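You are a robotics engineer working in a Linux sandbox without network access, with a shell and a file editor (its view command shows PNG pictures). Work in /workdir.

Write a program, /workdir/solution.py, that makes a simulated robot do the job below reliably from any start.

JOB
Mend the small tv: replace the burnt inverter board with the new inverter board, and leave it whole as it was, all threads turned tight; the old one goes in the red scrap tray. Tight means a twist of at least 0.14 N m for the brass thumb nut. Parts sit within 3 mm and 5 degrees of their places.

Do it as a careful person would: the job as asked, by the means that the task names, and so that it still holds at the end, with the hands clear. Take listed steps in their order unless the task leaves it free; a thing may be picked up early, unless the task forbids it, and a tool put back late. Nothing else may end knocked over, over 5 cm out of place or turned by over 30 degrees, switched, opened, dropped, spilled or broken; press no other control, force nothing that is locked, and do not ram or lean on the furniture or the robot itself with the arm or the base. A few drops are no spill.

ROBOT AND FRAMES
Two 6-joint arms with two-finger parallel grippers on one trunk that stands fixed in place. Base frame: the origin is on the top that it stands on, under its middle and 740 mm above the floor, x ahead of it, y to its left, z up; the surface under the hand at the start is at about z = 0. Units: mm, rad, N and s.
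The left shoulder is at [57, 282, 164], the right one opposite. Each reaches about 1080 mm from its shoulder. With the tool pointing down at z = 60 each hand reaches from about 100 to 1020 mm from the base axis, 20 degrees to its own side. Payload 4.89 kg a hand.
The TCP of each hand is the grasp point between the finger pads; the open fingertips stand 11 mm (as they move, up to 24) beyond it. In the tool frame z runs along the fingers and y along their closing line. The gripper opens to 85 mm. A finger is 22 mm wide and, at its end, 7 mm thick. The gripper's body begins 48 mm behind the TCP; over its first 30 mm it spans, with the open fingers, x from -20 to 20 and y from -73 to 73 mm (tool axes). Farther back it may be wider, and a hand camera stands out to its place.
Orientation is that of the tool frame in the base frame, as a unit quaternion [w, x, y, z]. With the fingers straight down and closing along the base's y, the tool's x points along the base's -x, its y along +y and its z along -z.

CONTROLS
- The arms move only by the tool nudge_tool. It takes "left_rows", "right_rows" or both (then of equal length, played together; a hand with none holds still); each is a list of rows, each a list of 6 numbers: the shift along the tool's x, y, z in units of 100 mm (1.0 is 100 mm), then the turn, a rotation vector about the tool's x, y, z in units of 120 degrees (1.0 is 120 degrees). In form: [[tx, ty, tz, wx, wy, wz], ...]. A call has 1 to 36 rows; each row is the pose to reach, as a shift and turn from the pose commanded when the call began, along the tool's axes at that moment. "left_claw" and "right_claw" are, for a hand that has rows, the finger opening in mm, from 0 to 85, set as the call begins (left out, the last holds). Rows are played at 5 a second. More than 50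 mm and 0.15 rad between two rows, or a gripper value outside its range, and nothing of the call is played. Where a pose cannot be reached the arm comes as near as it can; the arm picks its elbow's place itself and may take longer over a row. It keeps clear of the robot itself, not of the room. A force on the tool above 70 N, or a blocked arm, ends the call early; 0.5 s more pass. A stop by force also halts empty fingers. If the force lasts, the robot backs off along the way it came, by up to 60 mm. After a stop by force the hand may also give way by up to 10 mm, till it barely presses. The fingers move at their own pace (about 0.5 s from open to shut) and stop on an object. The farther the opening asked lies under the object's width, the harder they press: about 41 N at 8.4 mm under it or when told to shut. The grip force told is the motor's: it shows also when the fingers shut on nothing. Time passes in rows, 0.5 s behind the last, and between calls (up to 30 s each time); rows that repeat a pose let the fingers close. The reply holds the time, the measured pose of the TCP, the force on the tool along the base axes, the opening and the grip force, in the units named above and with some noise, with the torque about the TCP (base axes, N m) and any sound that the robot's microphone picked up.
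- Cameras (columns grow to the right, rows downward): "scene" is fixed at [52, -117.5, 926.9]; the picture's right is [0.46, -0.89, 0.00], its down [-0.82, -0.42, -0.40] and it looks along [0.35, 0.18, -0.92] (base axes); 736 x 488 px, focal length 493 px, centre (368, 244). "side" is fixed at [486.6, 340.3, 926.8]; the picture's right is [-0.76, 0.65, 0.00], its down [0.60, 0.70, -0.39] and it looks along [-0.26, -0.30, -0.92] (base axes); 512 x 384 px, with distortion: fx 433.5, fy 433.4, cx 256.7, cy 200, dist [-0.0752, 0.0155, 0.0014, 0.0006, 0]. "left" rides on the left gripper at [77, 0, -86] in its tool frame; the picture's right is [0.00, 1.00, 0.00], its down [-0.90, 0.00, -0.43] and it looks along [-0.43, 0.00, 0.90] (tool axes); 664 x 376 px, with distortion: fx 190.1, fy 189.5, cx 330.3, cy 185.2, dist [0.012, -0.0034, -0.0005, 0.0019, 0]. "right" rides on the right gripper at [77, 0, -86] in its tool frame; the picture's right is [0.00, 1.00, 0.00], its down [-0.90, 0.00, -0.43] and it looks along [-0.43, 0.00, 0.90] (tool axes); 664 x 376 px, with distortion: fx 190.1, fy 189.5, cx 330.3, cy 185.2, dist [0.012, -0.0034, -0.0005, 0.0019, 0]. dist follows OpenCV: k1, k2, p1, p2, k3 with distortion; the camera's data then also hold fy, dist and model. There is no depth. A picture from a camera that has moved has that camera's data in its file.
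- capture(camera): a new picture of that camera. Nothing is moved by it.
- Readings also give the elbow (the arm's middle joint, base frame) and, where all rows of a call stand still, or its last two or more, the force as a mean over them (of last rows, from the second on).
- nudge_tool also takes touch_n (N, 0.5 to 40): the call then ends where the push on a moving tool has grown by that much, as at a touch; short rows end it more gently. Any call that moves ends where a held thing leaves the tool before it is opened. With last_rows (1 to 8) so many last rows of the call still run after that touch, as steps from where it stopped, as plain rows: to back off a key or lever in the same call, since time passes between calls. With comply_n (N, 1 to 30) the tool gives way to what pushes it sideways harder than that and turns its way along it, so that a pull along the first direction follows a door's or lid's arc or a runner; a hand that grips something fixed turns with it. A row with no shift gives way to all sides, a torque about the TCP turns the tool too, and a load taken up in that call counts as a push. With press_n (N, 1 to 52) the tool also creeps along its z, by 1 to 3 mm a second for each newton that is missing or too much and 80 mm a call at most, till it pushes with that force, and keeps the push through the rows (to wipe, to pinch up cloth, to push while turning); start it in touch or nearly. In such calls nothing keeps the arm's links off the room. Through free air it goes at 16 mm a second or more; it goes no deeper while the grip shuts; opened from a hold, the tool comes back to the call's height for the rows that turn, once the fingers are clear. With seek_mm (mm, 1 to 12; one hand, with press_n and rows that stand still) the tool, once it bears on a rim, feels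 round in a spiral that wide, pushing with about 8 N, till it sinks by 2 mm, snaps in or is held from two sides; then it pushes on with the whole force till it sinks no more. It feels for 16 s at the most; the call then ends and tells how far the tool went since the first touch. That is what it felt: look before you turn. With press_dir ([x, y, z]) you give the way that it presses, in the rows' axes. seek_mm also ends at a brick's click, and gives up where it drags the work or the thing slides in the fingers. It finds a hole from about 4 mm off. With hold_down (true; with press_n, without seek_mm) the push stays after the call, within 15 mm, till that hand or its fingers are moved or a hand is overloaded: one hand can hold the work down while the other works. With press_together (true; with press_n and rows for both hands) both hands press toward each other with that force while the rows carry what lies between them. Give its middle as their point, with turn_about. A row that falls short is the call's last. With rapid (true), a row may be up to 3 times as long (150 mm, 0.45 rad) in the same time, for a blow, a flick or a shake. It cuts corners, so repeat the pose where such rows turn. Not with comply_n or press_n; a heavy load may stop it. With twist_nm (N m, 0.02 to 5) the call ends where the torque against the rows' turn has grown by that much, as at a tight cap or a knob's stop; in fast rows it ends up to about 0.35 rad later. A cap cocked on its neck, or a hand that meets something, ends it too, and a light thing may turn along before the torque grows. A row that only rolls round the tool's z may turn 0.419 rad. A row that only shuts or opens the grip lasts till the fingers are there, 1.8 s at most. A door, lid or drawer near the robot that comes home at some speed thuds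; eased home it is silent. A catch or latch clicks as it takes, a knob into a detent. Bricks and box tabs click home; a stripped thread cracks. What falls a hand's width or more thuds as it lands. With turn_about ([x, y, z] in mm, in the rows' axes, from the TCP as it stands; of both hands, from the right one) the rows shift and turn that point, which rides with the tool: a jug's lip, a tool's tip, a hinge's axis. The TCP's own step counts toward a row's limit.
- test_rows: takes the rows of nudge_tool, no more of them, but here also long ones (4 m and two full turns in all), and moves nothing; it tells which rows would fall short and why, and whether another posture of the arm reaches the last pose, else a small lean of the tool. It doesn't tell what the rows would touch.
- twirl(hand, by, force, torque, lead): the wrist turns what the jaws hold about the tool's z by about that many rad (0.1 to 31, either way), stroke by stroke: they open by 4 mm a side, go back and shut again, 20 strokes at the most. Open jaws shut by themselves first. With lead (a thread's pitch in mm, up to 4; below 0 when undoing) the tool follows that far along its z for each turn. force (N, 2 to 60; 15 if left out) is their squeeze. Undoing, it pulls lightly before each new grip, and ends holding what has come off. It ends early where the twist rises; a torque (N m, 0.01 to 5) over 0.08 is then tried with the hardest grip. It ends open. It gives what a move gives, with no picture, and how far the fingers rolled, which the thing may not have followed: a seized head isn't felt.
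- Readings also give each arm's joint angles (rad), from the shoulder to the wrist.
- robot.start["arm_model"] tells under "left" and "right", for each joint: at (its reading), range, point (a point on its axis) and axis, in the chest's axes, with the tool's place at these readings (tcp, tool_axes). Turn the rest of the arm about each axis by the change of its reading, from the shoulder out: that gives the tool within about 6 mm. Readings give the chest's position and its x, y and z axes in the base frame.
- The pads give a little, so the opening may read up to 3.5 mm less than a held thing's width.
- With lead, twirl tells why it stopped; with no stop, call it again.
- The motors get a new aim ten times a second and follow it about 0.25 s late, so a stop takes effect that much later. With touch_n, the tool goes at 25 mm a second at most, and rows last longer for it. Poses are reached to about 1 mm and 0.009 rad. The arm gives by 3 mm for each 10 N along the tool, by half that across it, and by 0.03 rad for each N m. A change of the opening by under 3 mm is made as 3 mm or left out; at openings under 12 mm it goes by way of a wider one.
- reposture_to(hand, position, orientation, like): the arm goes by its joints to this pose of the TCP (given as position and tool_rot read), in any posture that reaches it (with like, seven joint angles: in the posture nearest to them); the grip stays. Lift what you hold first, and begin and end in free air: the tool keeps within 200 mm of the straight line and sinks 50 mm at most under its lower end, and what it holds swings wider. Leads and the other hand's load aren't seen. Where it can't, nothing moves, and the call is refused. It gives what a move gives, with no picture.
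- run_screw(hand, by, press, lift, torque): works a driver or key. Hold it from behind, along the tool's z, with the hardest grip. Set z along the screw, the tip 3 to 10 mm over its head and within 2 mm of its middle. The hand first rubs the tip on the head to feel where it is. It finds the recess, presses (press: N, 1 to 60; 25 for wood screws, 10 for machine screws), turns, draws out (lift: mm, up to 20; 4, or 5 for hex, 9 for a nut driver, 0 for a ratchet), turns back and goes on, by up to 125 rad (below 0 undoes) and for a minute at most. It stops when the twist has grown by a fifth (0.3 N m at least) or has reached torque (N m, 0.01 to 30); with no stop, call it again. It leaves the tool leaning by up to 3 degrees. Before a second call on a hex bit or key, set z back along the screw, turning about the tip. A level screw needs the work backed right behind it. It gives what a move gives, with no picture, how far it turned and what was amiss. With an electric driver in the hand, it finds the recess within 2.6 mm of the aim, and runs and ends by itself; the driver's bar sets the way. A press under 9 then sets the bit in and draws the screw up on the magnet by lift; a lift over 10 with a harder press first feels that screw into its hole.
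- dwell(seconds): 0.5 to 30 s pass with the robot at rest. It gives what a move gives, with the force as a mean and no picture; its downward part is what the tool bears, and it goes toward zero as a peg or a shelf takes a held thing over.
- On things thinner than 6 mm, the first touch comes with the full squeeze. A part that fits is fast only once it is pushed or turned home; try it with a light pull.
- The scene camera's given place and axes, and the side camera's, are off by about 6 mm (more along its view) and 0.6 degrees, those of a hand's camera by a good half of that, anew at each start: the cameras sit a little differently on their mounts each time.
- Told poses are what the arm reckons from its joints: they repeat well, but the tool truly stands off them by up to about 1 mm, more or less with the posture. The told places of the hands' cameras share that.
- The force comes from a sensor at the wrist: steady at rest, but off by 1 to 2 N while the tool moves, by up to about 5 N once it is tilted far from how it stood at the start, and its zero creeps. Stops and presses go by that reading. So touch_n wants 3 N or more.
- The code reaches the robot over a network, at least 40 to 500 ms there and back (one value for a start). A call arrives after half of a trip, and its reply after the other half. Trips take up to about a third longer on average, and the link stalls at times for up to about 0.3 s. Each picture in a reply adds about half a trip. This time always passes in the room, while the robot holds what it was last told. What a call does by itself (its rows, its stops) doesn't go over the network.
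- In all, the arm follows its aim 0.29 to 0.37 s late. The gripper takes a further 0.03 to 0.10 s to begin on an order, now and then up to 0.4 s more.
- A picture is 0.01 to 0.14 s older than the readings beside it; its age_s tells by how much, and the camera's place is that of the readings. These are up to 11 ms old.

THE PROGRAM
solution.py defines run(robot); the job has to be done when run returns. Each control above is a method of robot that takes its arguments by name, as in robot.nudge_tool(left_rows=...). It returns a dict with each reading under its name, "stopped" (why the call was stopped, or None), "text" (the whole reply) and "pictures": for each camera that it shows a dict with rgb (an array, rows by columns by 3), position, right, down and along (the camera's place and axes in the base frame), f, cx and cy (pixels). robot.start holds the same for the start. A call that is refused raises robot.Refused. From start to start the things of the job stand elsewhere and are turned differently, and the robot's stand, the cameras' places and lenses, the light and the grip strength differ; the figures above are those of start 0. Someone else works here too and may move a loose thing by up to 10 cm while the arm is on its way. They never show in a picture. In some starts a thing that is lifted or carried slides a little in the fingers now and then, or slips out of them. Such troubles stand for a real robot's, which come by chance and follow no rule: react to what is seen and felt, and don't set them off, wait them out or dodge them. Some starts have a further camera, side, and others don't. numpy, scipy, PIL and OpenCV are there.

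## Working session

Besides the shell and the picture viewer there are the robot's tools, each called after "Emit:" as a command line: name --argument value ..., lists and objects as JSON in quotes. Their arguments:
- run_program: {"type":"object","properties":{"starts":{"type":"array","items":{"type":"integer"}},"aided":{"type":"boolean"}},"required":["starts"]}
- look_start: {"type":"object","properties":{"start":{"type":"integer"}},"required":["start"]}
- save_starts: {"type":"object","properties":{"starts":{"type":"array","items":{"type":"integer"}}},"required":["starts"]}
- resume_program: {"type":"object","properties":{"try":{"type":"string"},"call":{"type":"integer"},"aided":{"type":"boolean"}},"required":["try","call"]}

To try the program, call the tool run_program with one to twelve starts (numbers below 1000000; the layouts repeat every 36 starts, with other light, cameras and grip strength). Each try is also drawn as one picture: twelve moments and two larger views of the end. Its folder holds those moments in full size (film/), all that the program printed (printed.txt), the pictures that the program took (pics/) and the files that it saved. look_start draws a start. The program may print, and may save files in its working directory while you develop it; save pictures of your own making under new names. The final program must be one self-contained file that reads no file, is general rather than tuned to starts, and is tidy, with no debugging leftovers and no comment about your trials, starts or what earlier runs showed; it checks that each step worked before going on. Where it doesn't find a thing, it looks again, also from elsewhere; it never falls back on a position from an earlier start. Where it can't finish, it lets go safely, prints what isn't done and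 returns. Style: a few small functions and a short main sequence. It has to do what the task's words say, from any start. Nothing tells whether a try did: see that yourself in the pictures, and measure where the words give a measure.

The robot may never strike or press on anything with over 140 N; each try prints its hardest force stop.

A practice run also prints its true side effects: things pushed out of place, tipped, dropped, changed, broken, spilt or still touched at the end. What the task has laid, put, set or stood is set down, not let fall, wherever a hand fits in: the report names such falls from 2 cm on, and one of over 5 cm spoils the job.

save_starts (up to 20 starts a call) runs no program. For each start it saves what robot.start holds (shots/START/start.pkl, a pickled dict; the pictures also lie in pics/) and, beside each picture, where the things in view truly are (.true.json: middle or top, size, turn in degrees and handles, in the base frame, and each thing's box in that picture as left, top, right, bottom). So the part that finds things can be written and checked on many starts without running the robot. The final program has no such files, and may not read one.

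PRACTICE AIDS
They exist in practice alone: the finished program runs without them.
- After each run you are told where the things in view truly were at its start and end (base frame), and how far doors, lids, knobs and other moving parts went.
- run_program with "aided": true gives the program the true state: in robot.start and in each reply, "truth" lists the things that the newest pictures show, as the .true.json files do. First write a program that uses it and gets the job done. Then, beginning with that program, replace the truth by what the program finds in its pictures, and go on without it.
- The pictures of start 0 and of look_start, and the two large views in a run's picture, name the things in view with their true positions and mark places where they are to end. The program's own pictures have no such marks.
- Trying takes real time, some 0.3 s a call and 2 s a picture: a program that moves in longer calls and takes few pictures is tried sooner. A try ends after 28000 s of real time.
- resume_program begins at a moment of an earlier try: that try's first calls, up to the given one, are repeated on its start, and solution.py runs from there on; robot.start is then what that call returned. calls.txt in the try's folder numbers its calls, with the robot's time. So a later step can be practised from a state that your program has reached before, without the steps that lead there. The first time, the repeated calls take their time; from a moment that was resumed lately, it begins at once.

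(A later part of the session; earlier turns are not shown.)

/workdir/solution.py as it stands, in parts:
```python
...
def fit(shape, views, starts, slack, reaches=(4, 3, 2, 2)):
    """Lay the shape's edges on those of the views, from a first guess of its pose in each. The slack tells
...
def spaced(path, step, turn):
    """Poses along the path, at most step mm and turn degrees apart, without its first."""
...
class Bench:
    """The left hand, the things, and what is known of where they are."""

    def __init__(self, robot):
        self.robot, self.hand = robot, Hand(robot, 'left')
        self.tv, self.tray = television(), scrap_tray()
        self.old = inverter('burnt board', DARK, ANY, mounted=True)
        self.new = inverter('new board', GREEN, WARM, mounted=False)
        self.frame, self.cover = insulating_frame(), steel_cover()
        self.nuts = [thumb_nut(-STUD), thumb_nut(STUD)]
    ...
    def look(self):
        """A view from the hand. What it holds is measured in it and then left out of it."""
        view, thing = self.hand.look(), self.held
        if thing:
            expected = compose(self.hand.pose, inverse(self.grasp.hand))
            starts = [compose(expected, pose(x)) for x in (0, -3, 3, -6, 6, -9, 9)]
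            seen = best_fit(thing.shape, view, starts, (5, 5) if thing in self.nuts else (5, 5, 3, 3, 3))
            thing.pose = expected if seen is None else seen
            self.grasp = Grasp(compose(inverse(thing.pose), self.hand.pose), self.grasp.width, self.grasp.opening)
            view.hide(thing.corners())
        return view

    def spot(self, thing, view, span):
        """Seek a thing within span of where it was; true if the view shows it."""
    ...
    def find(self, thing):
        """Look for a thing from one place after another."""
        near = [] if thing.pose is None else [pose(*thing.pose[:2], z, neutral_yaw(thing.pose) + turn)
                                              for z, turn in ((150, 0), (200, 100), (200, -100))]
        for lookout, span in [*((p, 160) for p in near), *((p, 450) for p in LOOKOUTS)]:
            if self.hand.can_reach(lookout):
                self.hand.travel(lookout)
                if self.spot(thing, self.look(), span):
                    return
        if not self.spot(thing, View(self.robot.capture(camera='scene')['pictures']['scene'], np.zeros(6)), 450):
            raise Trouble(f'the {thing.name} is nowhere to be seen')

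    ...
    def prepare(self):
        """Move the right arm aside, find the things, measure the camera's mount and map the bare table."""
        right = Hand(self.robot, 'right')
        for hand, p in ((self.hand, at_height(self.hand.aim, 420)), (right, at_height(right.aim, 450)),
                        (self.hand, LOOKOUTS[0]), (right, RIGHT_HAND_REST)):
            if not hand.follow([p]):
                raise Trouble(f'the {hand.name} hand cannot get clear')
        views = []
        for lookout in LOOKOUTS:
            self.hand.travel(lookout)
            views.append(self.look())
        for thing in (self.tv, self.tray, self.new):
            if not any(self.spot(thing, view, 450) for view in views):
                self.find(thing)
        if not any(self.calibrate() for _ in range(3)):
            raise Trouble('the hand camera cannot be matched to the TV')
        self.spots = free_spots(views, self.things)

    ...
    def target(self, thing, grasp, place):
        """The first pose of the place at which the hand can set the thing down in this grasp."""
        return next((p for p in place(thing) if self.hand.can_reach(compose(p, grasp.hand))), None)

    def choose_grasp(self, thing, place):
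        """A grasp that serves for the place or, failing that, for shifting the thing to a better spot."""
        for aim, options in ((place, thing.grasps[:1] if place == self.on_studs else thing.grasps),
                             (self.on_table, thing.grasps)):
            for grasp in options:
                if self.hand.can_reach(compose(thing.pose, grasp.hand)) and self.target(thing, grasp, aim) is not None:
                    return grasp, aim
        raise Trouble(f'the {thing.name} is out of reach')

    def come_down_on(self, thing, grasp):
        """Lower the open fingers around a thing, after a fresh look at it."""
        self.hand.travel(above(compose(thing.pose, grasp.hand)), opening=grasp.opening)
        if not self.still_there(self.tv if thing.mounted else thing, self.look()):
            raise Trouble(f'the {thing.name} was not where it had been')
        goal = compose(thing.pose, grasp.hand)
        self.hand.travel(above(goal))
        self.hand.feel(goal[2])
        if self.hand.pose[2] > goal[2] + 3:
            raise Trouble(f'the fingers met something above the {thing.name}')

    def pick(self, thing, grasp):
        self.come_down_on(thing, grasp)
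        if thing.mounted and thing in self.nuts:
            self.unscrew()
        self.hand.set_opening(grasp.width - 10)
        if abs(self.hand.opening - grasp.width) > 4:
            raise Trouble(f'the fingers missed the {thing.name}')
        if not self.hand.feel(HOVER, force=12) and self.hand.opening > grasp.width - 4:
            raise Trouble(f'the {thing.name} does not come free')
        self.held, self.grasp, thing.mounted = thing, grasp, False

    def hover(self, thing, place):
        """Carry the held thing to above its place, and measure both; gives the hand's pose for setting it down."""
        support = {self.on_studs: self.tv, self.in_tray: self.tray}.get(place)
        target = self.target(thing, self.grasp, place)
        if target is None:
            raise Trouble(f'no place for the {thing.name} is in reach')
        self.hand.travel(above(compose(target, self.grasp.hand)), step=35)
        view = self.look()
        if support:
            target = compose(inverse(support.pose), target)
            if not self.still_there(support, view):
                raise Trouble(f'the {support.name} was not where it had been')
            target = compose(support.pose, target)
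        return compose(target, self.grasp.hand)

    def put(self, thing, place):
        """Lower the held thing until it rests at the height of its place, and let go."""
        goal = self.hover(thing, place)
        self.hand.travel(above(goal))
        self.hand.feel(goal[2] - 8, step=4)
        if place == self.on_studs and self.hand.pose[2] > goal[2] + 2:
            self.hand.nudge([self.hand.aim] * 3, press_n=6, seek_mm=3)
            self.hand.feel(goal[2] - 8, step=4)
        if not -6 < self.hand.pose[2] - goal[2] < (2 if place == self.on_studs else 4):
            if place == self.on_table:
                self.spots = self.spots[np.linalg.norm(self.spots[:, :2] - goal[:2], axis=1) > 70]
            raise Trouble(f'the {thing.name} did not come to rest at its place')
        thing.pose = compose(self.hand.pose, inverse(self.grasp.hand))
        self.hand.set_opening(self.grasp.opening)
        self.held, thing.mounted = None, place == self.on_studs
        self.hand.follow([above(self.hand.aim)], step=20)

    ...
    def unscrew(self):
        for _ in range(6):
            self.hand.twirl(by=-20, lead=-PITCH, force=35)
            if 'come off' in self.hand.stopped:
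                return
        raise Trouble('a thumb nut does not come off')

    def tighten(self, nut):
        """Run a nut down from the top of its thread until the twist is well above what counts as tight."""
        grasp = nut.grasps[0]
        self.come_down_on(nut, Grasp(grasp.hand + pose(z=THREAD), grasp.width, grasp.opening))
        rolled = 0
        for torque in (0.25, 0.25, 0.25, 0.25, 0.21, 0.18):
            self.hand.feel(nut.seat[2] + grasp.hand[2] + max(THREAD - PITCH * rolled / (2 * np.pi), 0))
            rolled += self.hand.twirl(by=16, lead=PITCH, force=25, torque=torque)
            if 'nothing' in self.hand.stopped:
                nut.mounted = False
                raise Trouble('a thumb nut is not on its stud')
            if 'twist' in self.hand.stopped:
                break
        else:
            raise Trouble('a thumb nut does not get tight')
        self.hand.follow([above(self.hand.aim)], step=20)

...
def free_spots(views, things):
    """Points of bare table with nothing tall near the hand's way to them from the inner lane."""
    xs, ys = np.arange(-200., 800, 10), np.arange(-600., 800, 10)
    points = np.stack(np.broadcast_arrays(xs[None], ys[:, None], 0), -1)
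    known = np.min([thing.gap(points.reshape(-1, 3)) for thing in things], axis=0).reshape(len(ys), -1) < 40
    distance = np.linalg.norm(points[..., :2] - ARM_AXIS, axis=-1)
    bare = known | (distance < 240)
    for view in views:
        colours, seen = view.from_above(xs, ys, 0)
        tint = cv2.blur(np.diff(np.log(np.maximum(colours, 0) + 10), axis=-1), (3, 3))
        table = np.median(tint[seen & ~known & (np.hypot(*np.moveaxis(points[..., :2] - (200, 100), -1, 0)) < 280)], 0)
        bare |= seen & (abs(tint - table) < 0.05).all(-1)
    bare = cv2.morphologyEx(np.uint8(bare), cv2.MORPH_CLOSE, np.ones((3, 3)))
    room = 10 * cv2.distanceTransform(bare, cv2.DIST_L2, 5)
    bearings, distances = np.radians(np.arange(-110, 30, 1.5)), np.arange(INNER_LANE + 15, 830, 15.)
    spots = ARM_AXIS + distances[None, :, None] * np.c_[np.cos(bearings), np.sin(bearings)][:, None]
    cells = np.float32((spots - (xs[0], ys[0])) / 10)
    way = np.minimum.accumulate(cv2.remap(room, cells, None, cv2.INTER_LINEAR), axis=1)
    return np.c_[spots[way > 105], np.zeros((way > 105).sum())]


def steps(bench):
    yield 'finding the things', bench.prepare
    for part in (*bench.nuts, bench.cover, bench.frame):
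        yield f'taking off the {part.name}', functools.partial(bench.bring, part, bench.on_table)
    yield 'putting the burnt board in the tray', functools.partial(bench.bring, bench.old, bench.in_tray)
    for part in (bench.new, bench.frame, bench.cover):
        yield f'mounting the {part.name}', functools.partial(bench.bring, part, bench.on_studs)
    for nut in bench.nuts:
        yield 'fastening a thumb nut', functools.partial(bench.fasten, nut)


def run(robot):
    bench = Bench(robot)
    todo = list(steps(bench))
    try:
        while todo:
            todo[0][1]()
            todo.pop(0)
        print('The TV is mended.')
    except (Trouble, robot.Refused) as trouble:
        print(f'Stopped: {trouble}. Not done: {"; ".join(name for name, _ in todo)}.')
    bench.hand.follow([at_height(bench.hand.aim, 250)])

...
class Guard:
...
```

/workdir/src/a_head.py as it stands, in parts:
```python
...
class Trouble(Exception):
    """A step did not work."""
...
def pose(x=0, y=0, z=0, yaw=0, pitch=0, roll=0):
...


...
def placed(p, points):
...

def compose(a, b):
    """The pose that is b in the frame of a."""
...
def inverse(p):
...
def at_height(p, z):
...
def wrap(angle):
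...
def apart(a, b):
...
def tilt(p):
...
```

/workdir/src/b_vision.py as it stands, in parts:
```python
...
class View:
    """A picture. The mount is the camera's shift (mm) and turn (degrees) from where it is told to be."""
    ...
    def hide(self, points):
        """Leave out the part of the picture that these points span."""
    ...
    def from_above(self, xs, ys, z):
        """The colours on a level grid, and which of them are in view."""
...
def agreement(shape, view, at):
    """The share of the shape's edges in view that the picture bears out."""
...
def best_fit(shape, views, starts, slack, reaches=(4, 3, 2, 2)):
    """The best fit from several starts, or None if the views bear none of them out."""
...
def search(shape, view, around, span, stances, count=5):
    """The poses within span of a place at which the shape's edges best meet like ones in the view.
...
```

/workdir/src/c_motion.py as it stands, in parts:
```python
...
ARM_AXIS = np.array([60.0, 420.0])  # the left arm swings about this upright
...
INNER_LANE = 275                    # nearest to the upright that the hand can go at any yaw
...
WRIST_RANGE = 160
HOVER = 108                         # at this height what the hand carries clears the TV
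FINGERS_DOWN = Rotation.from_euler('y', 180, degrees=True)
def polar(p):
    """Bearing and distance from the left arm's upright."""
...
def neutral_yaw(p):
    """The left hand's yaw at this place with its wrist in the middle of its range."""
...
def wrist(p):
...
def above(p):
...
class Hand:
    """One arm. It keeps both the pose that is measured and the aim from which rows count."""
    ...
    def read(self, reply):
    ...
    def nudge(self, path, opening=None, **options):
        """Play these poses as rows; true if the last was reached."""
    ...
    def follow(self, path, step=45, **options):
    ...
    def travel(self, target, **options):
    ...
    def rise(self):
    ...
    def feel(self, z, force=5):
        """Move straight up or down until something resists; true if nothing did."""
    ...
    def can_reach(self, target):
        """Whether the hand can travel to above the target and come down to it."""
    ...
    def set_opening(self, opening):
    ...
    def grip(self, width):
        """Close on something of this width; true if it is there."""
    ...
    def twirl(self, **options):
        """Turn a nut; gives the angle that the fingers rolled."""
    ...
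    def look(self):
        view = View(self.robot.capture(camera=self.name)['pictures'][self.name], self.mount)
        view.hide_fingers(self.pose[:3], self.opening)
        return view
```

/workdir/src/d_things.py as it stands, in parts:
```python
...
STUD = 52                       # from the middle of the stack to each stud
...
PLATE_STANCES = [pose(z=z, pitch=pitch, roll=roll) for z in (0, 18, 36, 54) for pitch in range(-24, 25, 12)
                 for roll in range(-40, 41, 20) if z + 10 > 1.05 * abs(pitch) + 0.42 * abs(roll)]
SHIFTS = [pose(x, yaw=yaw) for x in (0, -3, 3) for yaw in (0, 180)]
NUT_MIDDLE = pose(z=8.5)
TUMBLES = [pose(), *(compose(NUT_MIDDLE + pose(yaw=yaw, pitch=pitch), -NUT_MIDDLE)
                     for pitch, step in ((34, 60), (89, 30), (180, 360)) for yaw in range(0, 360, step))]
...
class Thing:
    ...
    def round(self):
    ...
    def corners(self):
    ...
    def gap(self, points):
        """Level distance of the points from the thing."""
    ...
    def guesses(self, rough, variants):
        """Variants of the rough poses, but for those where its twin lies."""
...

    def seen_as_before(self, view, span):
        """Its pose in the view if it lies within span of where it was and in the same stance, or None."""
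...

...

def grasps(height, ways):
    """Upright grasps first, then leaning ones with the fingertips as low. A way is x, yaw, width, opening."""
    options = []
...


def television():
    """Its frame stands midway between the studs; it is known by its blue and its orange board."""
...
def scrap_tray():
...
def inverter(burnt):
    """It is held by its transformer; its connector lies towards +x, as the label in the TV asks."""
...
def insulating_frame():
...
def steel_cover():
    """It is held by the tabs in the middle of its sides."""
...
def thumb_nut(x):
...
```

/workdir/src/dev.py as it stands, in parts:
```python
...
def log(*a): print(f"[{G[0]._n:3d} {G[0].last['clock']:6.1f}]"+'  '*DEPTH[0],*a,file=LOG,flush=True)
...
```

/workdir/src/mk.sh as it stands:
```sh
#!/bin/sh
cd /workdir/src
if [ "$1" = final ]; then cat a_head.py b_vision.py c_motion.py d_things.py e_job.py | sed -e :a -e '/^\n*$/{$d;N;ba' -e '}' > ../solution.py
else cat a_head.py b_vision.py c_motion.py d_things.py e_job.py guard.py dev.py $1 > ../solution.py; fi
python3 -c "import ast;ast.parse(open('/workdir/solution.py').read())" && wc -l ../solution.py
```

View /workdir/pics/z.png

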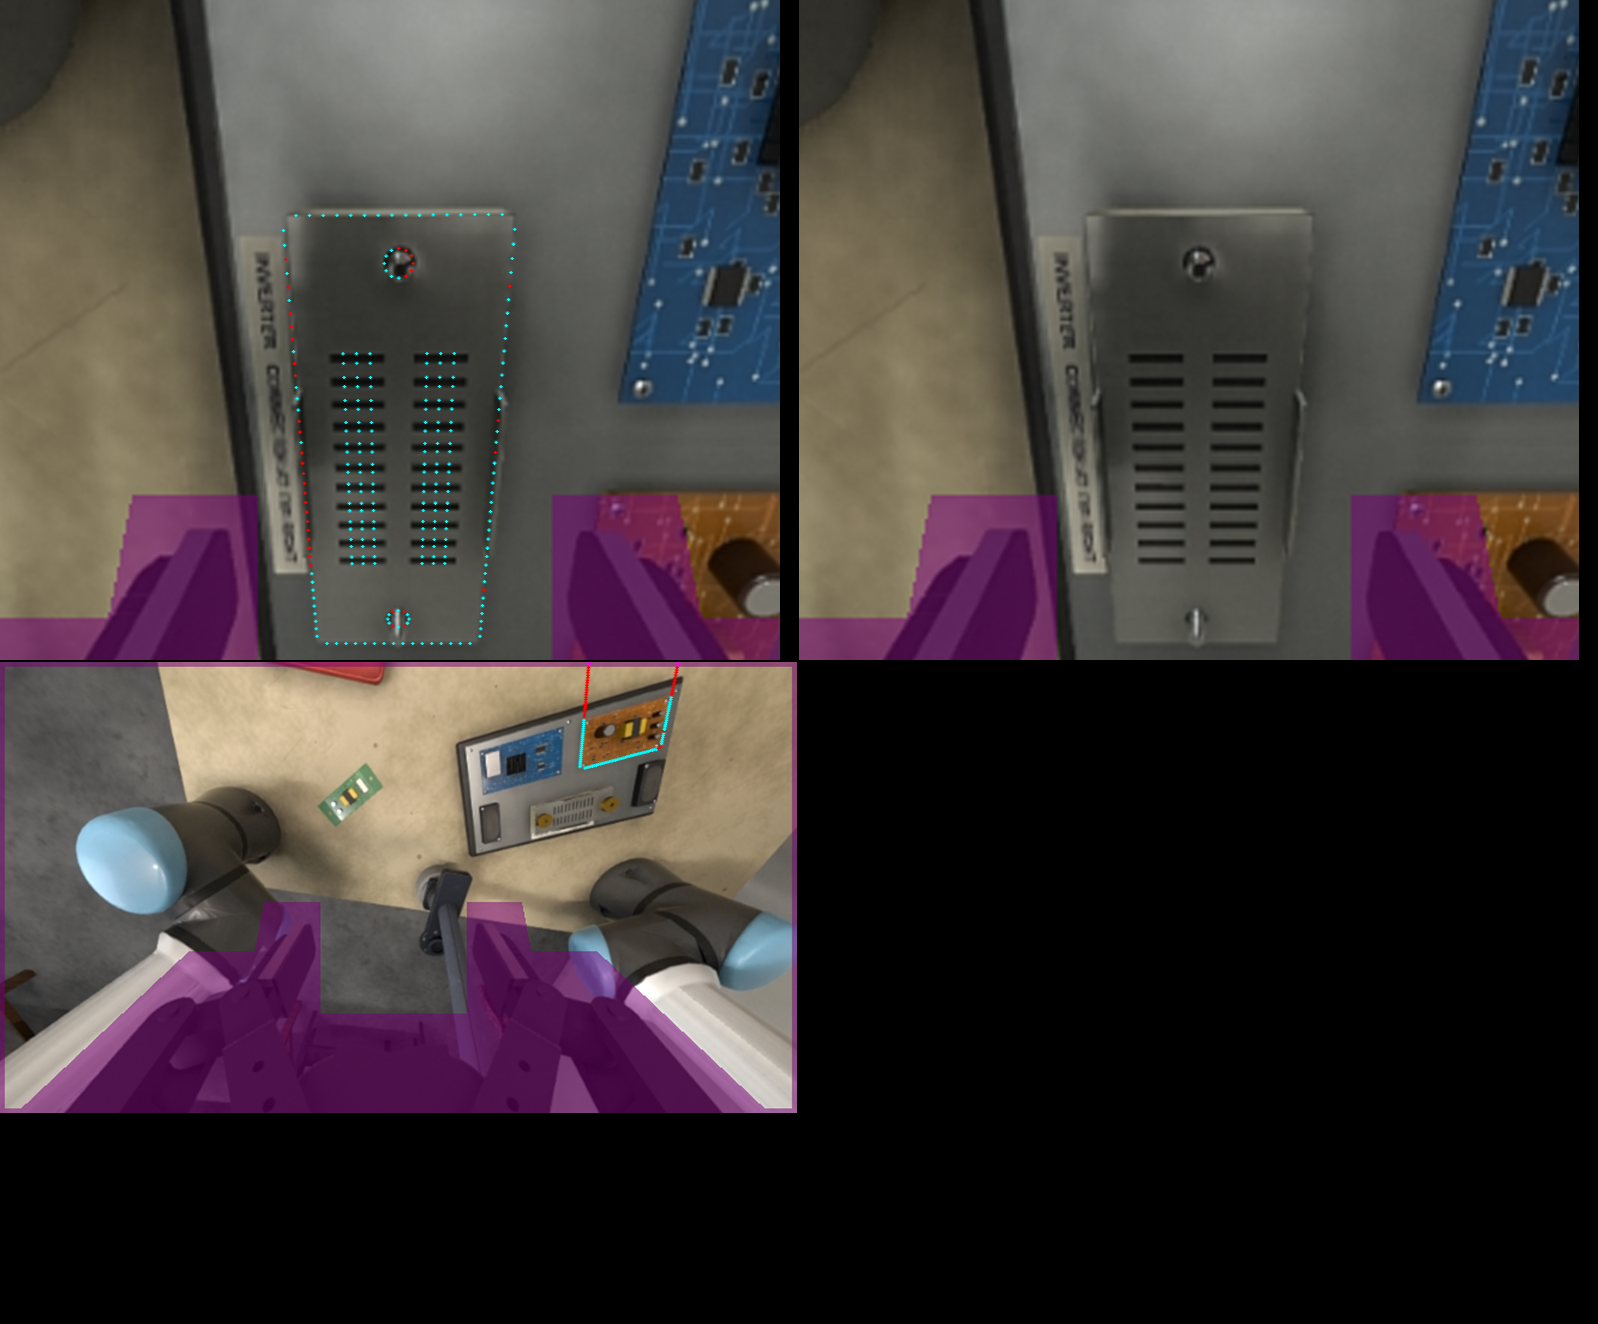

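```bash
cd /workdir/src; python3 - <<'E'
d=open('d_things.py').read()
old=d[d.index("    def seen_as_before("):d.index("def grasps(")]
new='''    def seen_as_before(self, views, span):
        """Its pose in the best of the views if it lies within span of where it was, in the same stance."""
        around, found = pose(220, 50) if self.pose is None else self.pose, []
        for view in views:
            rough = [around, *search(self.shape, view, around, span, [around * (0, 0, 1, 0, 1, 1)])]
            seen = best_fit(self.shape, [view], self.guesses(rough, SHIFTS), (20, 20, 8, 8))
            if seen is not None and abs(seen[2] - around[2]) < 15:
                found.append((agreement(self.shape, view, seen),
                              fit(self.shape, [view], [at_height(seen, around[2])], (20, 20, 0, 8))))
        return max(found, key=lambda entry: entry[0], default=(0, None))[1]

    def seen_anyhow(self, views, around, span):
        """The pose that all the views agree on if it lies within span of a place, in any stance."""
        stances, variants, slack = (([pose(z=z) for z in (0, 30, 55)], TUMBLES, (20, 20, 15, 20)) if self.round else
                                    (PLATE_STANCES, SHIFTS, (20, 20, 15, 10, 10, 10)))
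        found = []
        for view in views:
            rough = search(self.shape, view, around, span, stances, 8)
            seen = best_fit(self.shape, [view], self.guesses(rough, variants), slack)
            if seen is not None:
                found.append(pose(*placed(seen, NUT_MIDDLE[:3])) - NUT_MIDDLE if self.round else seen)
        return best_fit(self.shape, views, self.guesses(found, variants), slack)

    def seen_in_hand(self, view, expected):
        """Its pose in the fingers, where it may have slid and tipped."""
        for pitch in (0,) if self.round else (0, -8, 8, -16, 16):
            starts = [compose(expected, pose(x, pitch=pitch)) + pose(z=z)
                      for x in ((0,) if self.round else (0, -3, 3)) for z in (0, 3, -3, -6, -9)]
            seen = best_fit(self.shape, [view], starts, (0.5, 0.5, 4) if self.round else (5, 5, 3, 3, 3))
            if seen is not None:
                return seen
        return expected


'''
d=d.replace(old,new)
open('d_things.py','w').write(d)
E
cat > e_job.py <<'E'
# ---------------------------------------------------------------- finding

LOOKOUTS = (pose(330, 300, 400), pose(250, 0, 380, -60), pose(130, 120, 380, -170), pose(330, 300, 400, 140))
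RIGHT_HAND_REST = pose(255, -158, 680, 30)
PITCH, THREAD = 0.8, 4.8  # of the studs, and how far a nut runs down on them


def lookouts_around(p, z, turns):
    """Poses of the hand over a place, or as near as it gets, facing several ways."""
    over = pose(*(ARM_AXIS + (p[:2] - ARM_AXIS) * np.clip(polar(p)[1], INNER_LANE, 820) / polar(p)[1]), z)
    return [over + pose(yaw=neutral_yaw(over) + turn) for turn in turns]


def free_spots(views, things):
    """Points of bare table with nothing tall near the hand's way to them from the inner lane."""
    xs, ys = np.arange(-200., 800, 10), np.arange(-600., 800, 10)
    points = np.stack(np.broadcast_arrays(xs[None], ys[:, None], 0), -1)
    known = np.min([thing.gap(points.reshape(-1, 3)) for thing in things], axis=0).reshape(len(ys), -1) < 40
    bare = known | (np.linalg.norm(points[..., :2] - ARM_AXIS, axis=-1) < 240)
    middle = np.linalg.norm(points[..., :2] - (200, 100), axis=-1) < 280
    for view in views:
        colours, seen = view.from_above(xs, ys, 0)
        tint = cv2.blur(np.diff(np.log(np.maximum(colours, 0) + 10), axis=-1), (3, 3))
        bare |= seen & (abs(tint - np.median(tint[seen & middle & ~known], 0)) < 0.05).all(-1)
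    bare = cv2.morphologyEx(np.uint8(bare), cv2.MORPH_CLOSE, np.ones((3, 3)))
    room = 10 * cv2.distanceTransform(bare, cv2.DIST_L2, 5)
    bearings, distances = np.radians(np.arange(-110, 30, 1.5)), np.arange(INNER_LANE + 15, 830, 15.)
    spots = ARM_AXIS + distances[None, :, None] * np.c_[np.cos(bearings), np.sin(bearings)][:, None]
    cells = np.float32((spots - (xs[0], ys[0])) / 10)
    free = np.minimum.accumulate(cv2.remap(room, cells, None, cv2.INTER_LINEAR), axis=1) > 105
    return np.c_[spots[free], np.zeros(free.sum())]


class Scene:
    """The left hand, the things, and what is known of where they are."""

    def __init__(self, robot):
        self.robot, self.hand = robot, Hand(robot, 'left')
        self.tv, self.tray, self.old, self.new = television(), scrap_tray(), inverter(True), inverter(False)
        self.frame, self.cover, self.nuts = insulating_frame(), steel_cover(), [thumb_nut(-STUD), thumb_nut(STUD)]
        self.things = [self.tv, self.tray, self.old, self.new, self.frame, self.cover, *self.nuts]
        for a, b in (self.nuts, (self.old, self.new)):
            a.twin, b.twin = b, a
        self.held = self.grasp = None
        self.spots = np.zeros((0, 3))

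    def on_tv(self, thing):
        if thing.pose is None or thing is self.held:
            return False
        return thing.pose[2] > 22 and self.tv.gap(thing.pose[:3]) == 0

    def mounted(self, thing):
        """Whether it is at its seat or, if a nut, on either stud."""
        offsets = [compose(inverse(compose(self.tv.pose, part.seat)), thing.pose)
                   for part in (self.nuts if thing.round else [thing])]
        return any(np.hypot(*p[:2]) < 3 and -4 < p[2] < (12 if thing.round else 4) and tilt(p) < 5
                   and abs(wrap(p[3] * 360 / thing.symmetry)) < 5 * 360 / thing.symmetry for p in offsets)

    def note(self, thing, seen):
        """Take a measured pose, if there is one, as the thing's. What lies on the TV has moved with it."""
        if seen is None:
            return False
        if thing.pose is not None and (tilt(seen) < 1 or not thing.round):
            turned = wrap(seen[3] - (self.tv if thing.round else thing).pose[3])
            seen = compose(seen, pose(yaw=-thing.symmetry * round(turned / thing.symmetry)))
        if thing is self.tv:
            for rider in list(filter(self.on_tv, self.things)):
                rider.pose = compose(seen, compose(inverse(thing.pose), rider.pose))
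        thing.pose, thing.sure = seen, True
        return True

    def look(self):
        """A view from the hand. What it holds is measured in it and then left out of it."""
        view, thing = self.hand.look(), self.held
        if thing:
            thing.pose = thing.seen_in_hand(view, compose(self.hand.pose, inverse(self.grasp.hand)))
            self.grasp = replace(self.grasp, hand=compose(inverse(thing.pose), self.hand.pose))
            view.hide(thing.corners())
        return view

    def views_from(self, lookouts):
        for lookout in lookouts:
            if self.hand.can_reach(lookout):
                self.hand.travel(lookout)
                yield self.look()

    def sweep(self, thing):
        """Views in which to seek a thing, each with the middle and the span of the search: near, then far."""
        if thing.pose is not None:
            for view in self.views_from(lookouts_around(thing.pose, 170, (0, 120, -120))):
                yield view, thing.pose, 170
        for view in self.views_from(LOOKOUTS):
            yield view, pose(220, 0), 450
        yield View(self.robot.capture(camera='scene')['pictures']['scene'], np.zeros(6)), pose(220, 0), 450

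    def find(self, thing):
        """Look for a thing from one place after another. A part may lie anyhow, so it is then seen from all sides."""
        for view, around, span in self.sweep(thing):
            if thing.grasps:
                seen = thing.seen_anyhow([view], around, span)
                if seen is not None:
                    close = lookouts_around(seen, max(HOVER, seen[2] + 90), (0, 120, -120))
                    seen = thing.seen_anyhow(list(self.views_from(close)), seen, 40)
            else:
                seen = thing.seen_as_before([view], span)
            if self.note(thing, seen):
                return
        raise Trouble(f'the {thing.name} is nowhere to be seen')

    def check(self, thing, view):
        """Measure a thing anew; if it has moved much, any plan for it is void."""
        before = thing.pose
        if not self.note(thing, thing.seen_as_before([view], 130)):
            self.find(thing)
        elif apart(before, thing.pose) < 12 and abs(wrap(before[3] - thing.pose[3])) < 8:
            return
        raise Trouble(f'the {thing.name} was not where it had been')

    def calibrate(self):
        """Find the camera mount with which views of the TV from all sides agree; true if they do."""
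        tv, views, starts = self.tv, [], []
        lookouts = lookouts_around(tv.pose, 200, [135]) + lookouts_around(tv.pose, 130, (135, 45, -45, -135))
        for view in self.views_from([*lookouts, above(tv.pose)]):
            seen = best_fit(tv.shape, [view], search(tv.shape, view, tv.pose, 40, [pose()]), (20, 20, 15, 8))
            if seen is not None:
                views.append(view)
                starts.append(seen)
        if len(views) > 3:
            starts[0] = at_height(starts[0], 0)
            seen = fit(tv.shape, views, starts, (30, 30, 0, 10, 0, 0, 5, 5, 8, .5, .5, .5), (4, 4, 3, 2, 2))
            if min(agreement(tv.shape, view, seen) for view in views) > AGREED:
                return self.note(tv, seen)
        self.hand.mount[:] = 0
        self.find(tv)
        return False

    def prepare(self):
        """Move the right arm aside, find the things, measure the camera's mount and map the bare table."""
        right = Hand(self.robot, 'right')
        for hand, p in ((self.hand, at_height(self.hand.aim, 420)), (right, at_height(right.aim, 450)),
                        (self.hand, LOOKOUTS[0]), (right, RIGHT_HAND_REST)):
            if not hand.follow([p]):
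                raise Trouble(f'the {hand.name} hand cannot get clear')
        views = list(self.views_from(LOOKOUTS))
        if not self.note(self.tv, self.tv.seen_as_before(views, 450)):
            self.find(self.tv)
        if not any(self.calibrate() for _ in range(3)):
            raise Trouble('the hand camera cannot be matched to the TV')
        for part in (self.old, self.frame, self.cover, *self.nuts):
            part.pose = compose(self.tv.pose, part.seat)
        for thing in (self.tray, self.new):
            if not self.note(thing, thing.seen_as_before(views, 450)):
                self.find(thing)
        self.spots = free_spots(views, self.things)


# ---------------------------------------------------------------- handling

def approach(at, grasp):
    """The hand's way down to a thing at this pose: upright at first, and at last along the thing's own upright."""
    near = compose(at, grasp.hand + pose(z=20))
    return [at_height(near, max(HOVER, near[2]) + 1.5 * tilt(at)), near, compose(at, grasp.hand)]


class Bench(Scene):
    """The work. A place is a method that gives the poses at which a thing may be set down there."""

    def aside(self, thing):
        """A nut waits on the chassis beside its stud, a plate on bare table as little as can be across the TV."""
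        if thing.round:
            options = [compose(self.tv.pose, pose(np.sign(thing.seat[0]) * 90, 10, 30.5, yaw)) for yaw in (0, 180)]
            return sorted(options, key=lambda p: abs(wrist(p) - wrist(self.hand.aim)))
        others = [other for other in self.things if other is not thing]
        across = np.mean([self.tv.gap(way) == 0 for way in np.linspace(thing.pose[:3], self.spots, 12)], axis=0)
        spots = self.spots[np.argsort(np.linalg.norm(self.spots - thing.pose[:3], axis=1) * (1 + 2 * across))]
        options = []
        for turn in (0, 90, -90):
            yaws = np.array([neutral_yaw(p) for p in spots]) + turn
            half = 35 * np.c_[np.cos(np.radians(yaws)), np.sin(np.radians(yaws)), 0 * yaws]
            gaps = np.min([other.gap(spots + side * half) for other in others for side in (-1, 0, 1)], axis=0)
            options += [(i, pose(*spots[i], yaws[i])) for i in np.flatnonzero(gaps > 55)[:40:13]]
        return [p for _, p in sorted(options, key=lambda option: option[0])]

    def in_tray(self, thing):
        shifts = itertools.product((0, 18, -18), (0, 22, -22), (0, 180))
        return [compose(self.tray.pose, pose(x, y, 4, yaw)) for x, y, yaw in shifts]

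    def on_studs(self, thing):
        return [compose(self.tv.pose, thing.seat + pose(z=THREAD if thing.round else 0))]

    def target(self, thing, grasp, place):
        """The first pose of the place at which the hand can set the thing down in this grasp."""
        return next((p for p in place(thing) if self.hand.can_reach(compose(p, grasp.hand))), None)

    def choose_grasp(self, thing, place):
        """A grasp that serves for the place or, failing that, for shifting the thing to a better spot."""
        if tilt(thing.pose) > 60:
            raise Trouble(f'the {thing.name} has toppled over')
        options = [(grasp, place) for grasp in (thing.grasps[:1] if place == self.on_studs else thing.grasps)]
        options += [(grasp, self.aside) for grasp in thing.grasps]
        for grasp, aim in sorted(options, key=lambda option: option[0].failures):
            if self.hand.can_reach(compose(thing.pose, grasp.hand)) and self.target(thing, grasp, aim) is not None:
                return grasp, aim
        raise Trouble(f'the {thing.name} is out of reach')

    def come_down_on(self, thing, grasp):
        """Lower the open fingers around a thing, after a fresh look at it; gives how far they stay short."""
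        self.hand.travel(approach(thing.pose, grasp)[0], opening=grasp.opening)
        view = self.look()
        if self.on_tv(thing):
            self.check(self.tv, view)
        if not self.mounted(thing):
            self.check(thing, view)
        way = approach(thing.pose, grasp)
        self.hand.travel(way[0])
        thing.sure = False
        self.hand.follow(way[1:], 4, touch_n=5)
        short = apart(self.hand.aim, way[-1])
        if short > 3 + tilt(thing.pose) / 5:
            raise Trouble(f'the fingers met something above the {thing.name}')
        return short

    def pick(self, thing, grasp):
        grasp.failures += 1
        short = self.come_down_on(thing, grasp)
        if thing.round and self.mounted(thing):
            self.unscrew()
        if not self.hand.grip(grasp.width):
            raise Trouble(f'the fingers missed the {thing.name}')
        hand = compose(pose(yaw=-grasp.hand[3] * thing.round), grasp.hand + pose(z=short))
        self.held, self.grasp = thing, replace(grasp, hand=hand)
        if not self.hand.feel(approach(thing.pose, grasp)[0][2], force=12):
            self.release()
            raise Trouble(f'the {thing.name} does not come free')
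        for option in thing.grasps:
            option.failures = 0

    def hover(self, thing, place):
        """Carry the held thing to above its place and measure both; gives the thing's pose there."""
        support = self.tray if place == self.in_tray else self.tv if place == self.on_studs or thing.round else None
        target = self.target(thing, self.grasp, place)
        if target is None:
            raise Trouble(f'no place for the {thing.name} is in reach')
        self.hand.travel(above(compose(target, self.grasp.hand)))
        view = self.look()
        if support:
            target = compose(inverse(support.pose), target)
            self.check(support, view)
            target = compose(support.pose, target)
        return target

    def lower(self, target):
        """Lower the held thing until it rests; gives how far it then is above the target."""
        self.hand.feel(compose(target, self.grasp.hand)[2] - 8)
        self.look()
        return self.held.pose[2] - target[2]

    def put(self, thing, place):
        """Set the held thing down at its place, feeling for the studs if it stands on them."""
        target = self.hover(thing, place)
        self.hand.travel(above(compose(target, self.grasp.hand)))
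        height = self.lower(target)
        if place == self.on_studs and height > (1.5 if thing.round else 2.5):
            self.hand.nudge([self.hand.aim] * 3, press_n=6, seek_mm=3)
            height = self.lower(target)
        if not -6 < height < (3 if place == self.on_studs else 10):
            if place == self.aside and not thing.round:
                self.spots = self.spots[np.linalg.norm(self.spots[:, :2] - target[:2], axis=1) > 70]
            raise Trouble(f'the {thing.name} did not come to rest at its place')
        thing.pose = pose(*thing.pose[:2], target[2], thing.pose[3])
        self.release()
        self.hand.rise()
        if not self.note(thing, thing.seen_as_before([self.look()], 20)):
            self.find(thing)
        if apart(thing.pose, target) > 15 or place == self.on_studs and not self.mounted(thing):
            raise Trouble(f'the {thing.name} did not stay at its place')

    def release(self):
        self.hand.set_opening(self.grasp.opening)
        self.held = None

    def bring(self, thing, place):
        """Move a thing to a place, by way of another spot if no grasp serves for both."""
        for _ in range(3):
            grasp, aim = self.choose_grasp(thing, place)
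            self.pick(thing, grasp)
            self.persist(thing, self.put, aim, tries=3, while_held=True)
            if aim == place:
                return
        raise Trouble(f'no grasp on the {thing.name} serves for its place')

    def recover(self, thing):
        """After trouble: set down what is still held, get clear, and look for the thing if it may have moved."""
        if self.held and self.hand.load:
            self.hand.rise()
            self.persist(thing, self.put, self.aside, tries=3, while_held=True)
        if self.held:
            thing.pose, self.held = compose(self.hand.pose, inverse(self.grasp.hand)), None
        self.hand.set_opening(min(self.hand.opening + 8, 85))
        self.hand.rise()
        if not thing.sure:
            self.find(thing)

    def persist(self, thing, step, *args, tries=8, while_held=False):
        """Do a step with a thing, recovering from any trouble and trying again."""
        for attempt in range(tries):
            try:
                if attempt:
                    self.hand.rise() if while_held else self.recover(thing)
                return step(thing, *args)
            except Trouble:
                if attempt == tries - 1 or while_held and not self.hand.load:
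                    raise

    def unscrew(self):
        for _ in range(6):
            self.hand.twirl(by=-20, lead=-PITCH, force=35)
            if 'come off' in self.hand.stopped or 'nothing' in self.hand.stopped:
                return
        raise Trouble('a thumb nut does not come off')

    def tighten(self, nut):
        """Run a nut down from the top of its thread until the twist is well above what counts as tight."""
        grasp, rolled = nut.grasps[0], 0
        nut.pose, = self.on_studs(nut)
        self.come_down_on(nut, grasp)
        for torque in (0.25, 0.25, 0.25, 0.25, 0.21, 0.18):
            self.hand.feel(nut.seat[2] + grasp.hand[2] + max(THREAD - PITCH * rolled / (2 * np.pi), 0))
            rolled += self.hand.twirl(by=16, lead=PITCH, force=25, torque=torque)
            if 'nothing' in self.hand.stopped or 'twist' in self.hand.stopped:
                break
        if 'twist' not in self.hand.stopped:
            raise Trouble('a thumb nut does not get tight')
        self.hand.rise()

    def is_down(self, nut):
        """Touch the nut with shut fingers; true if it is as low as when it clamps the cover."""
        top = nut.seat[2] + nut.extent[4] + SHUT_FINGERTIPS
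        self.hand.set_opening(0)
        self.hand.feel(top - 5)
        height = self.hand.pose[2] - top
        self.hand.rise()
        return abs(height) < 2.8

    def fasten(self, nut):
        if not self.mounted(nut):
            self.bring(nut, self.on_studs)
        self.tighten(nut)
        if not self.is_down(nut):
            self.bring(nut, self.aside)
            raise Trouble('a thumb nut does not run down')
        nut.pose, nut.sure = compose(self.tv.pose, nut.seat), True

    def get_clear(self):
        """Set down anything that is still held, and lift the hand away."""
        try:
            if self.hand.load:
                self.hand.feel(0)
                self.release()
        finally:
            self.hand.follow([at_height(self.hand.aim, 250)], 15)


def steps(bench):
    """What is to be done, in words and as a call."""
    def step(words, thing, work, *args):
        return words.format(thing.name), functools.partial(bench.persist, thing, work, *args)

    return [('finding the things', bench.prepare),
            *(step('taking off the {}', part, bench.bring, bench.aside)
              for part in (*bench.nuts, bench.cover, bench.frame)),
            step('putting the {} in the tray', bench.old, bench.bring, bench.in_tray),
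            *(step('mounting the {}', part, bench.bring, bench.on_studs)
              for part in (bench.new, bench.frame, bench.cover)),
            *(step('fastening a {}', nut, bench.fasten) for nut in bench.nuts)]


def run(robot):
    bench = Bench(robot)
    todo = steps(bench)
    try:
        while todo:
            todo[0][1]()
            todo.pop(0)
        print('The TV is mended.')
    except (Trouble, robot.Refused) as trouble:
        print(f'Stopped: {trouble}. Not done: {"; ".join(words for words, _ in todo)}.')
    bench.get_clear()
E
sed -i 's/^HOVER = 108 /SHUT_FINGERTIPS = 24                # how far they stand beyond the TCP\nHOVER = 108 /' c_motion.py; sed -n 1,14p c_motion.py
```

```text
# ---------------------------------------------------------------- moving

ARM_AXIS = np.array([60.0, 420.0])  # the left arm swings about this upright
ARM_OFFSET = 127                    # its hand stands this far to the side of its plane
INNER_LANE = 275                    # nearest to the upright that the hand can go at any yaw
NARROW_SWING = 20
WRIST_RANGE = 160
SHUT_FINGERTIPS = 24                # how far they stand beyond the TCP
HOVER = 108                         # at this height what the hand carries clears the TV
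FINGERS_DOWN = Rotation.from_euler('y', 180, degrees=True)


def polar(p):
    """Bearing and distance from the left arm's upright."""
```

```bash
cd /workdir/src; python3 - <<'E'
e=open('e_job.py').read()
def rep(a,b):
    global e
    assert e.count(a)==1,a
    e=e.replace(a,b)
old=e[e.index("    def mounted(self, thing):"):e.index("    def note(")]
rep(old,'''    def mounted(self, thing):
        """Whether it is at its seat or, if a nut, anywhere on its stud."""
        p = compose(inverse(compose(self.tv.pose, thing.seat)), thing.pose)
        upright_over_it = np.hypot(*p[:2]) < 3 and tilt(p) < 5
        return upright_over_it and (-4 < p[2] < 12 if thing.round else abs(p[2]) < 4 and abs(p[3]) < 5)

''')
rep("                self.hand.travel(lookout)\n                yield","                self.hand.travel(lookout, opening=None if self.held else 85)\n                yield")
rep("        thing.sure = False\n","        thing.sure, grasp.failures = False, grasp.failures + 1\n")
rep("        grasp.failures += 1\n        short =","        short =")
rep('''        if not self.hand.feel(approach(thing.pose, grasp)[0][2], force=12):
            self.release()
            raise Trouble(f'the {thing.name} does not come free')
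        for option in thing.grasps:
            option.failures = 0
''','''        for option in thing.grasps:
            option.failures = 0
        if not self.hand.feel(approach(thing.pose, grasp)[0][2], force=12):
            self.release()
            grasp.failures += 1
            raise Trouble(f'the {thing.name} does not come free')
''')
old=e[e.index("    def lower(self, target):"):e.index("        self.release()\n        self.hand.rise()")]
rep(old,'''    def lower(self, target):
        """Lower the held thing until it rests; gives how far it then is above the target. If that is
        early, it may have slid in the fingers on the way."""
        z = compose(target, self.grasp.hand)[2]
        self.hand.feel(z - 8)
        if self.hand.pose[2] > z + SEATED:
            self.look()
        self.held.pose = compose(self.hand.pose, inverse(self.grasp.hand))
        return self.held.pose[2] - target[2]

    def put(self, thing, place):
        """Set the held thing down at its place, feeling for the studs if it stands on them."""
        target = self.hover(thing, place)
        self.hand.travel(above(compose(target, self.grasp.hand)))
        height = self.lower(target)
        if place == self.on_studs and height > SEATED:
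            self.hand.nudge([self.hand.aim] * 3, press_n=6, seek_mm=3)
            height = self.lower(target)
        if not -6 < height < (SEATED if place == self.on_studs else 10):
            if place == self.aside and not thing.round:
                self.spots = self.spots[np.linalg.norm(self.spots[:, :2] - target[:2], axis=1) > 70]
            raise Trouble(f'the {thing.name} did not come to rest at its place')
        thing.pose = pose(*thing.pose[:2], target[2], thing.pose[3])
''')
rep("# ---------------------------------------------------------------- handling\n\ndef approach","# ---------------------------------------------------------------- handling\n\nSEATED = 2.7  # a part that stands higher than this above its seat is not on the studs\n\n\ndef approach")
open('e_job.py','w').write(e)
E
cat > dev.py <<'E'
LOG=open('log.txt','w')
G=[None]; DEPTH=[0]; B=[None]
def log(*a): print(f"[{G[0]._n:3d} {G[0].last['clock']:6.1f}]"+'  '*DEPTH[0],*a,file=LOG,flush=True)
NAMES={'TV':'small television','scrap tray':'red scrap tray','burnt board':'burnt inverter board','new board':'new inverter board','insulating frame':'insulating frame','steel cover':'steel cover','thumb nut':'brass thumb nut'}
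def show(a):
    if isinstance(a,Thing): return a.name+str(a.pose)
    if isinstance(a,Grasp): return 'G'+str(a.hand)
    if isinstance(a,View): return 'view'
    if isinstance(a,(tuple,list)): return ' '.join(map(show,a))
    return getattr(a,'__name__',None) or str(a)
def true(th,p=None):
    ts=G[0].seen.get(NAMES[th.name],[]); p=th.pose if p is None else p
    if not ts or p is None: return ''
    t=min(ts,key=lambda t:np.linalg.norm(np.array(t['centre'][:2])-p[:2]))
    return f"true {[round(x) for x in t['centre']]} {t['yaw']:.0f} tilt {t['tilt']}"
def trace(cls,name,post=None,pre=True):
    f=getattr(cls,name,None)
    if f is None: return
    @functools.wraps(f)
    def g(self,*a,**k):
        if pre: log(name,*map(show,a),k or ''); DEPTH[0]+=1
        try: r=f(self,*a,**k)
        except Exception as e:
            if not hasattr(e,'told'): log('!!',name,type(e).__name__,e); e.told=1
            raise
        finally:
            if pre: DEPTH[0]-=1
        if post: log(name,'->',post(self,r,*a,**k))
        return r
    setattr(cls,name,g)
for n in ('prepare','find'): trace(Scene,n)
for n in ('bring','pick','put','recover','tighten','unscrew','fasten','set_upright','drag'): trace(Bench,n)
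trace(Scene,'calibrate',lambda s,r:f'{r} mount {np.round(s.hand.mount,2).tolist()}')
def seen_post(th,r,vs,*a):
    return f'{th.name} {r} '+('' if r is None else f'agree {[round(float(agreement(th.shape,v,r)),2) for v in vs]} ')+true(th,r)
trace(Thing,'seen_as_before',seen_post,False); trace(Thing,'seen_anyhow',seen_post,False)
trace(Thing,'seen_in_hand',lambda th,r,v,e:f'{th.name} {r} moved {np.r_[compose(inverse(e),r)]} agree {agreement(th.shape,v,r):.2f} {"NONE" if r is e else ""} {true(th,r)}',False)
trace(Hand,'look',lambda s,r:f'hand {s.pose} open {s.opening}',False)
trace(Bench,'choose_grasp',lambda s,r,*a:show(r),False)
trace(Bench,'hover',lambda s,r,*a:show(r),False)
trace(Bench,'come_down_on',lambda s,r,*a:f'{r:.1f} at {s.hand.pose}',False)
trace(Bench,'lower',lambda s,r,*a:f'{r:.1f} at {s.hand.pose} F {G[0].last["left_force"]}',False)
trace(Bench,'is_down',lambda s,r,*a:f'{r} {TOUCH[0]}',False)
TOUCH=[None]
trace(Hand,'grip',lambda s,r,o:f'{o} {s.opening}',False)
trace(Hand,'twirl',lambda s,r,**k:f'{k} rolled {r} at {s.pose} open {s.opening} {s.stopped[:90]}',False)
_init=Hand.nudge
def _nudge(s,*a,**k):
    try: r=_init(s,*a,**k)
    except Trouble: log('SLIP',s.pose,s.opening,s.stopped[:80]); raise
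    if "row's line" in s.stopped: TOUCH[0]=s.pose
    if not r and "row's line" not in s.stopped or 'seek_mm' in k: log('nudge',k,s.pose,' | '.join(l for l in G[0].reply['text'].split('\n') if not l.startswith(('left_','right_','chest','clock')))[:400])
    return r
Hand.nudge=_nudge
_binit=Bench.__init__
def binit(s,r): _binit(s,r); B[0]=s
Bench.__init__=binit
_run=run
def run(robot):
    g=G[0]=Guard(robot,2500,3300)
    try: _run(g)
    except SystemExit as e: print('EXIT',e)
    except Exception:
        import traceback; traceback.print_exc(file=LOG); print(traceback.format_exc()[-600:])
    print('clock',g.last['clock'],'real',round(time.time()-g._t))
E
cat > dev3.py <<'E'
# practice only: let parts fall on purpose, to exercise the recovery
RNG=[None]; PLAN=[None]; DONE=set(); CHANCE=0.6
_pick=Bench.pick
@functools.wraps(_pick)
def pick(s,thing,grasp):
    if RNG[0] is None: RNG[0]=np.random.default_rng(int(abs(s.tv.pose[:2]).sum()*1000))
    key=(id(thing),s.new.pose[2]>30)
    PLAN[0]=None
    if key not in DONE:
        DONE.add(key)
        if RNG[0].random()<CHANCE: PLAN[0]=[RNG[0].choice(['lift','travel','travel','travel','travel']),RNG[0].uniform(.1,1)]
    return _pick(s,thing,grasp)
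Bench.pick=pick
_follow=Hand.follow
def follow(s,path,step=45,**k):
    kind='lift' if k.get('touch_n')==12 else 'travel' if not k.get('touch_n') else ''
    if not (s.load and PLAN[0] and PLAN[0][0]==kind): return _follow(s,path,step,**k)
    p=spaced([s.aim,*path],step,8); n=max(1,int(len(p)*PLAN[0][1])); PLAN[0]=None; w=s.load
    _follow(s,p[:n],step,**k)
    s.load=0; s.nudge(p[n:n+2] if len(p)>n else [s.aim],w+5); s.nudge([s.aim]*2,w-10)
    log('DROP',kind,B[0].held.name,s.pose,'in TV frame',compose(inverse(B[0].tv.pose),s.pose)[:4])
    raise Trouble('dropped on purpose')
Hand.follow=follow
E
./mk.sh dev3.py; python3 -m pyflakes ../solution.py 2>&1 | head
```

```text
1033 ../solution.py
python3.13: No module named pyflakes
```

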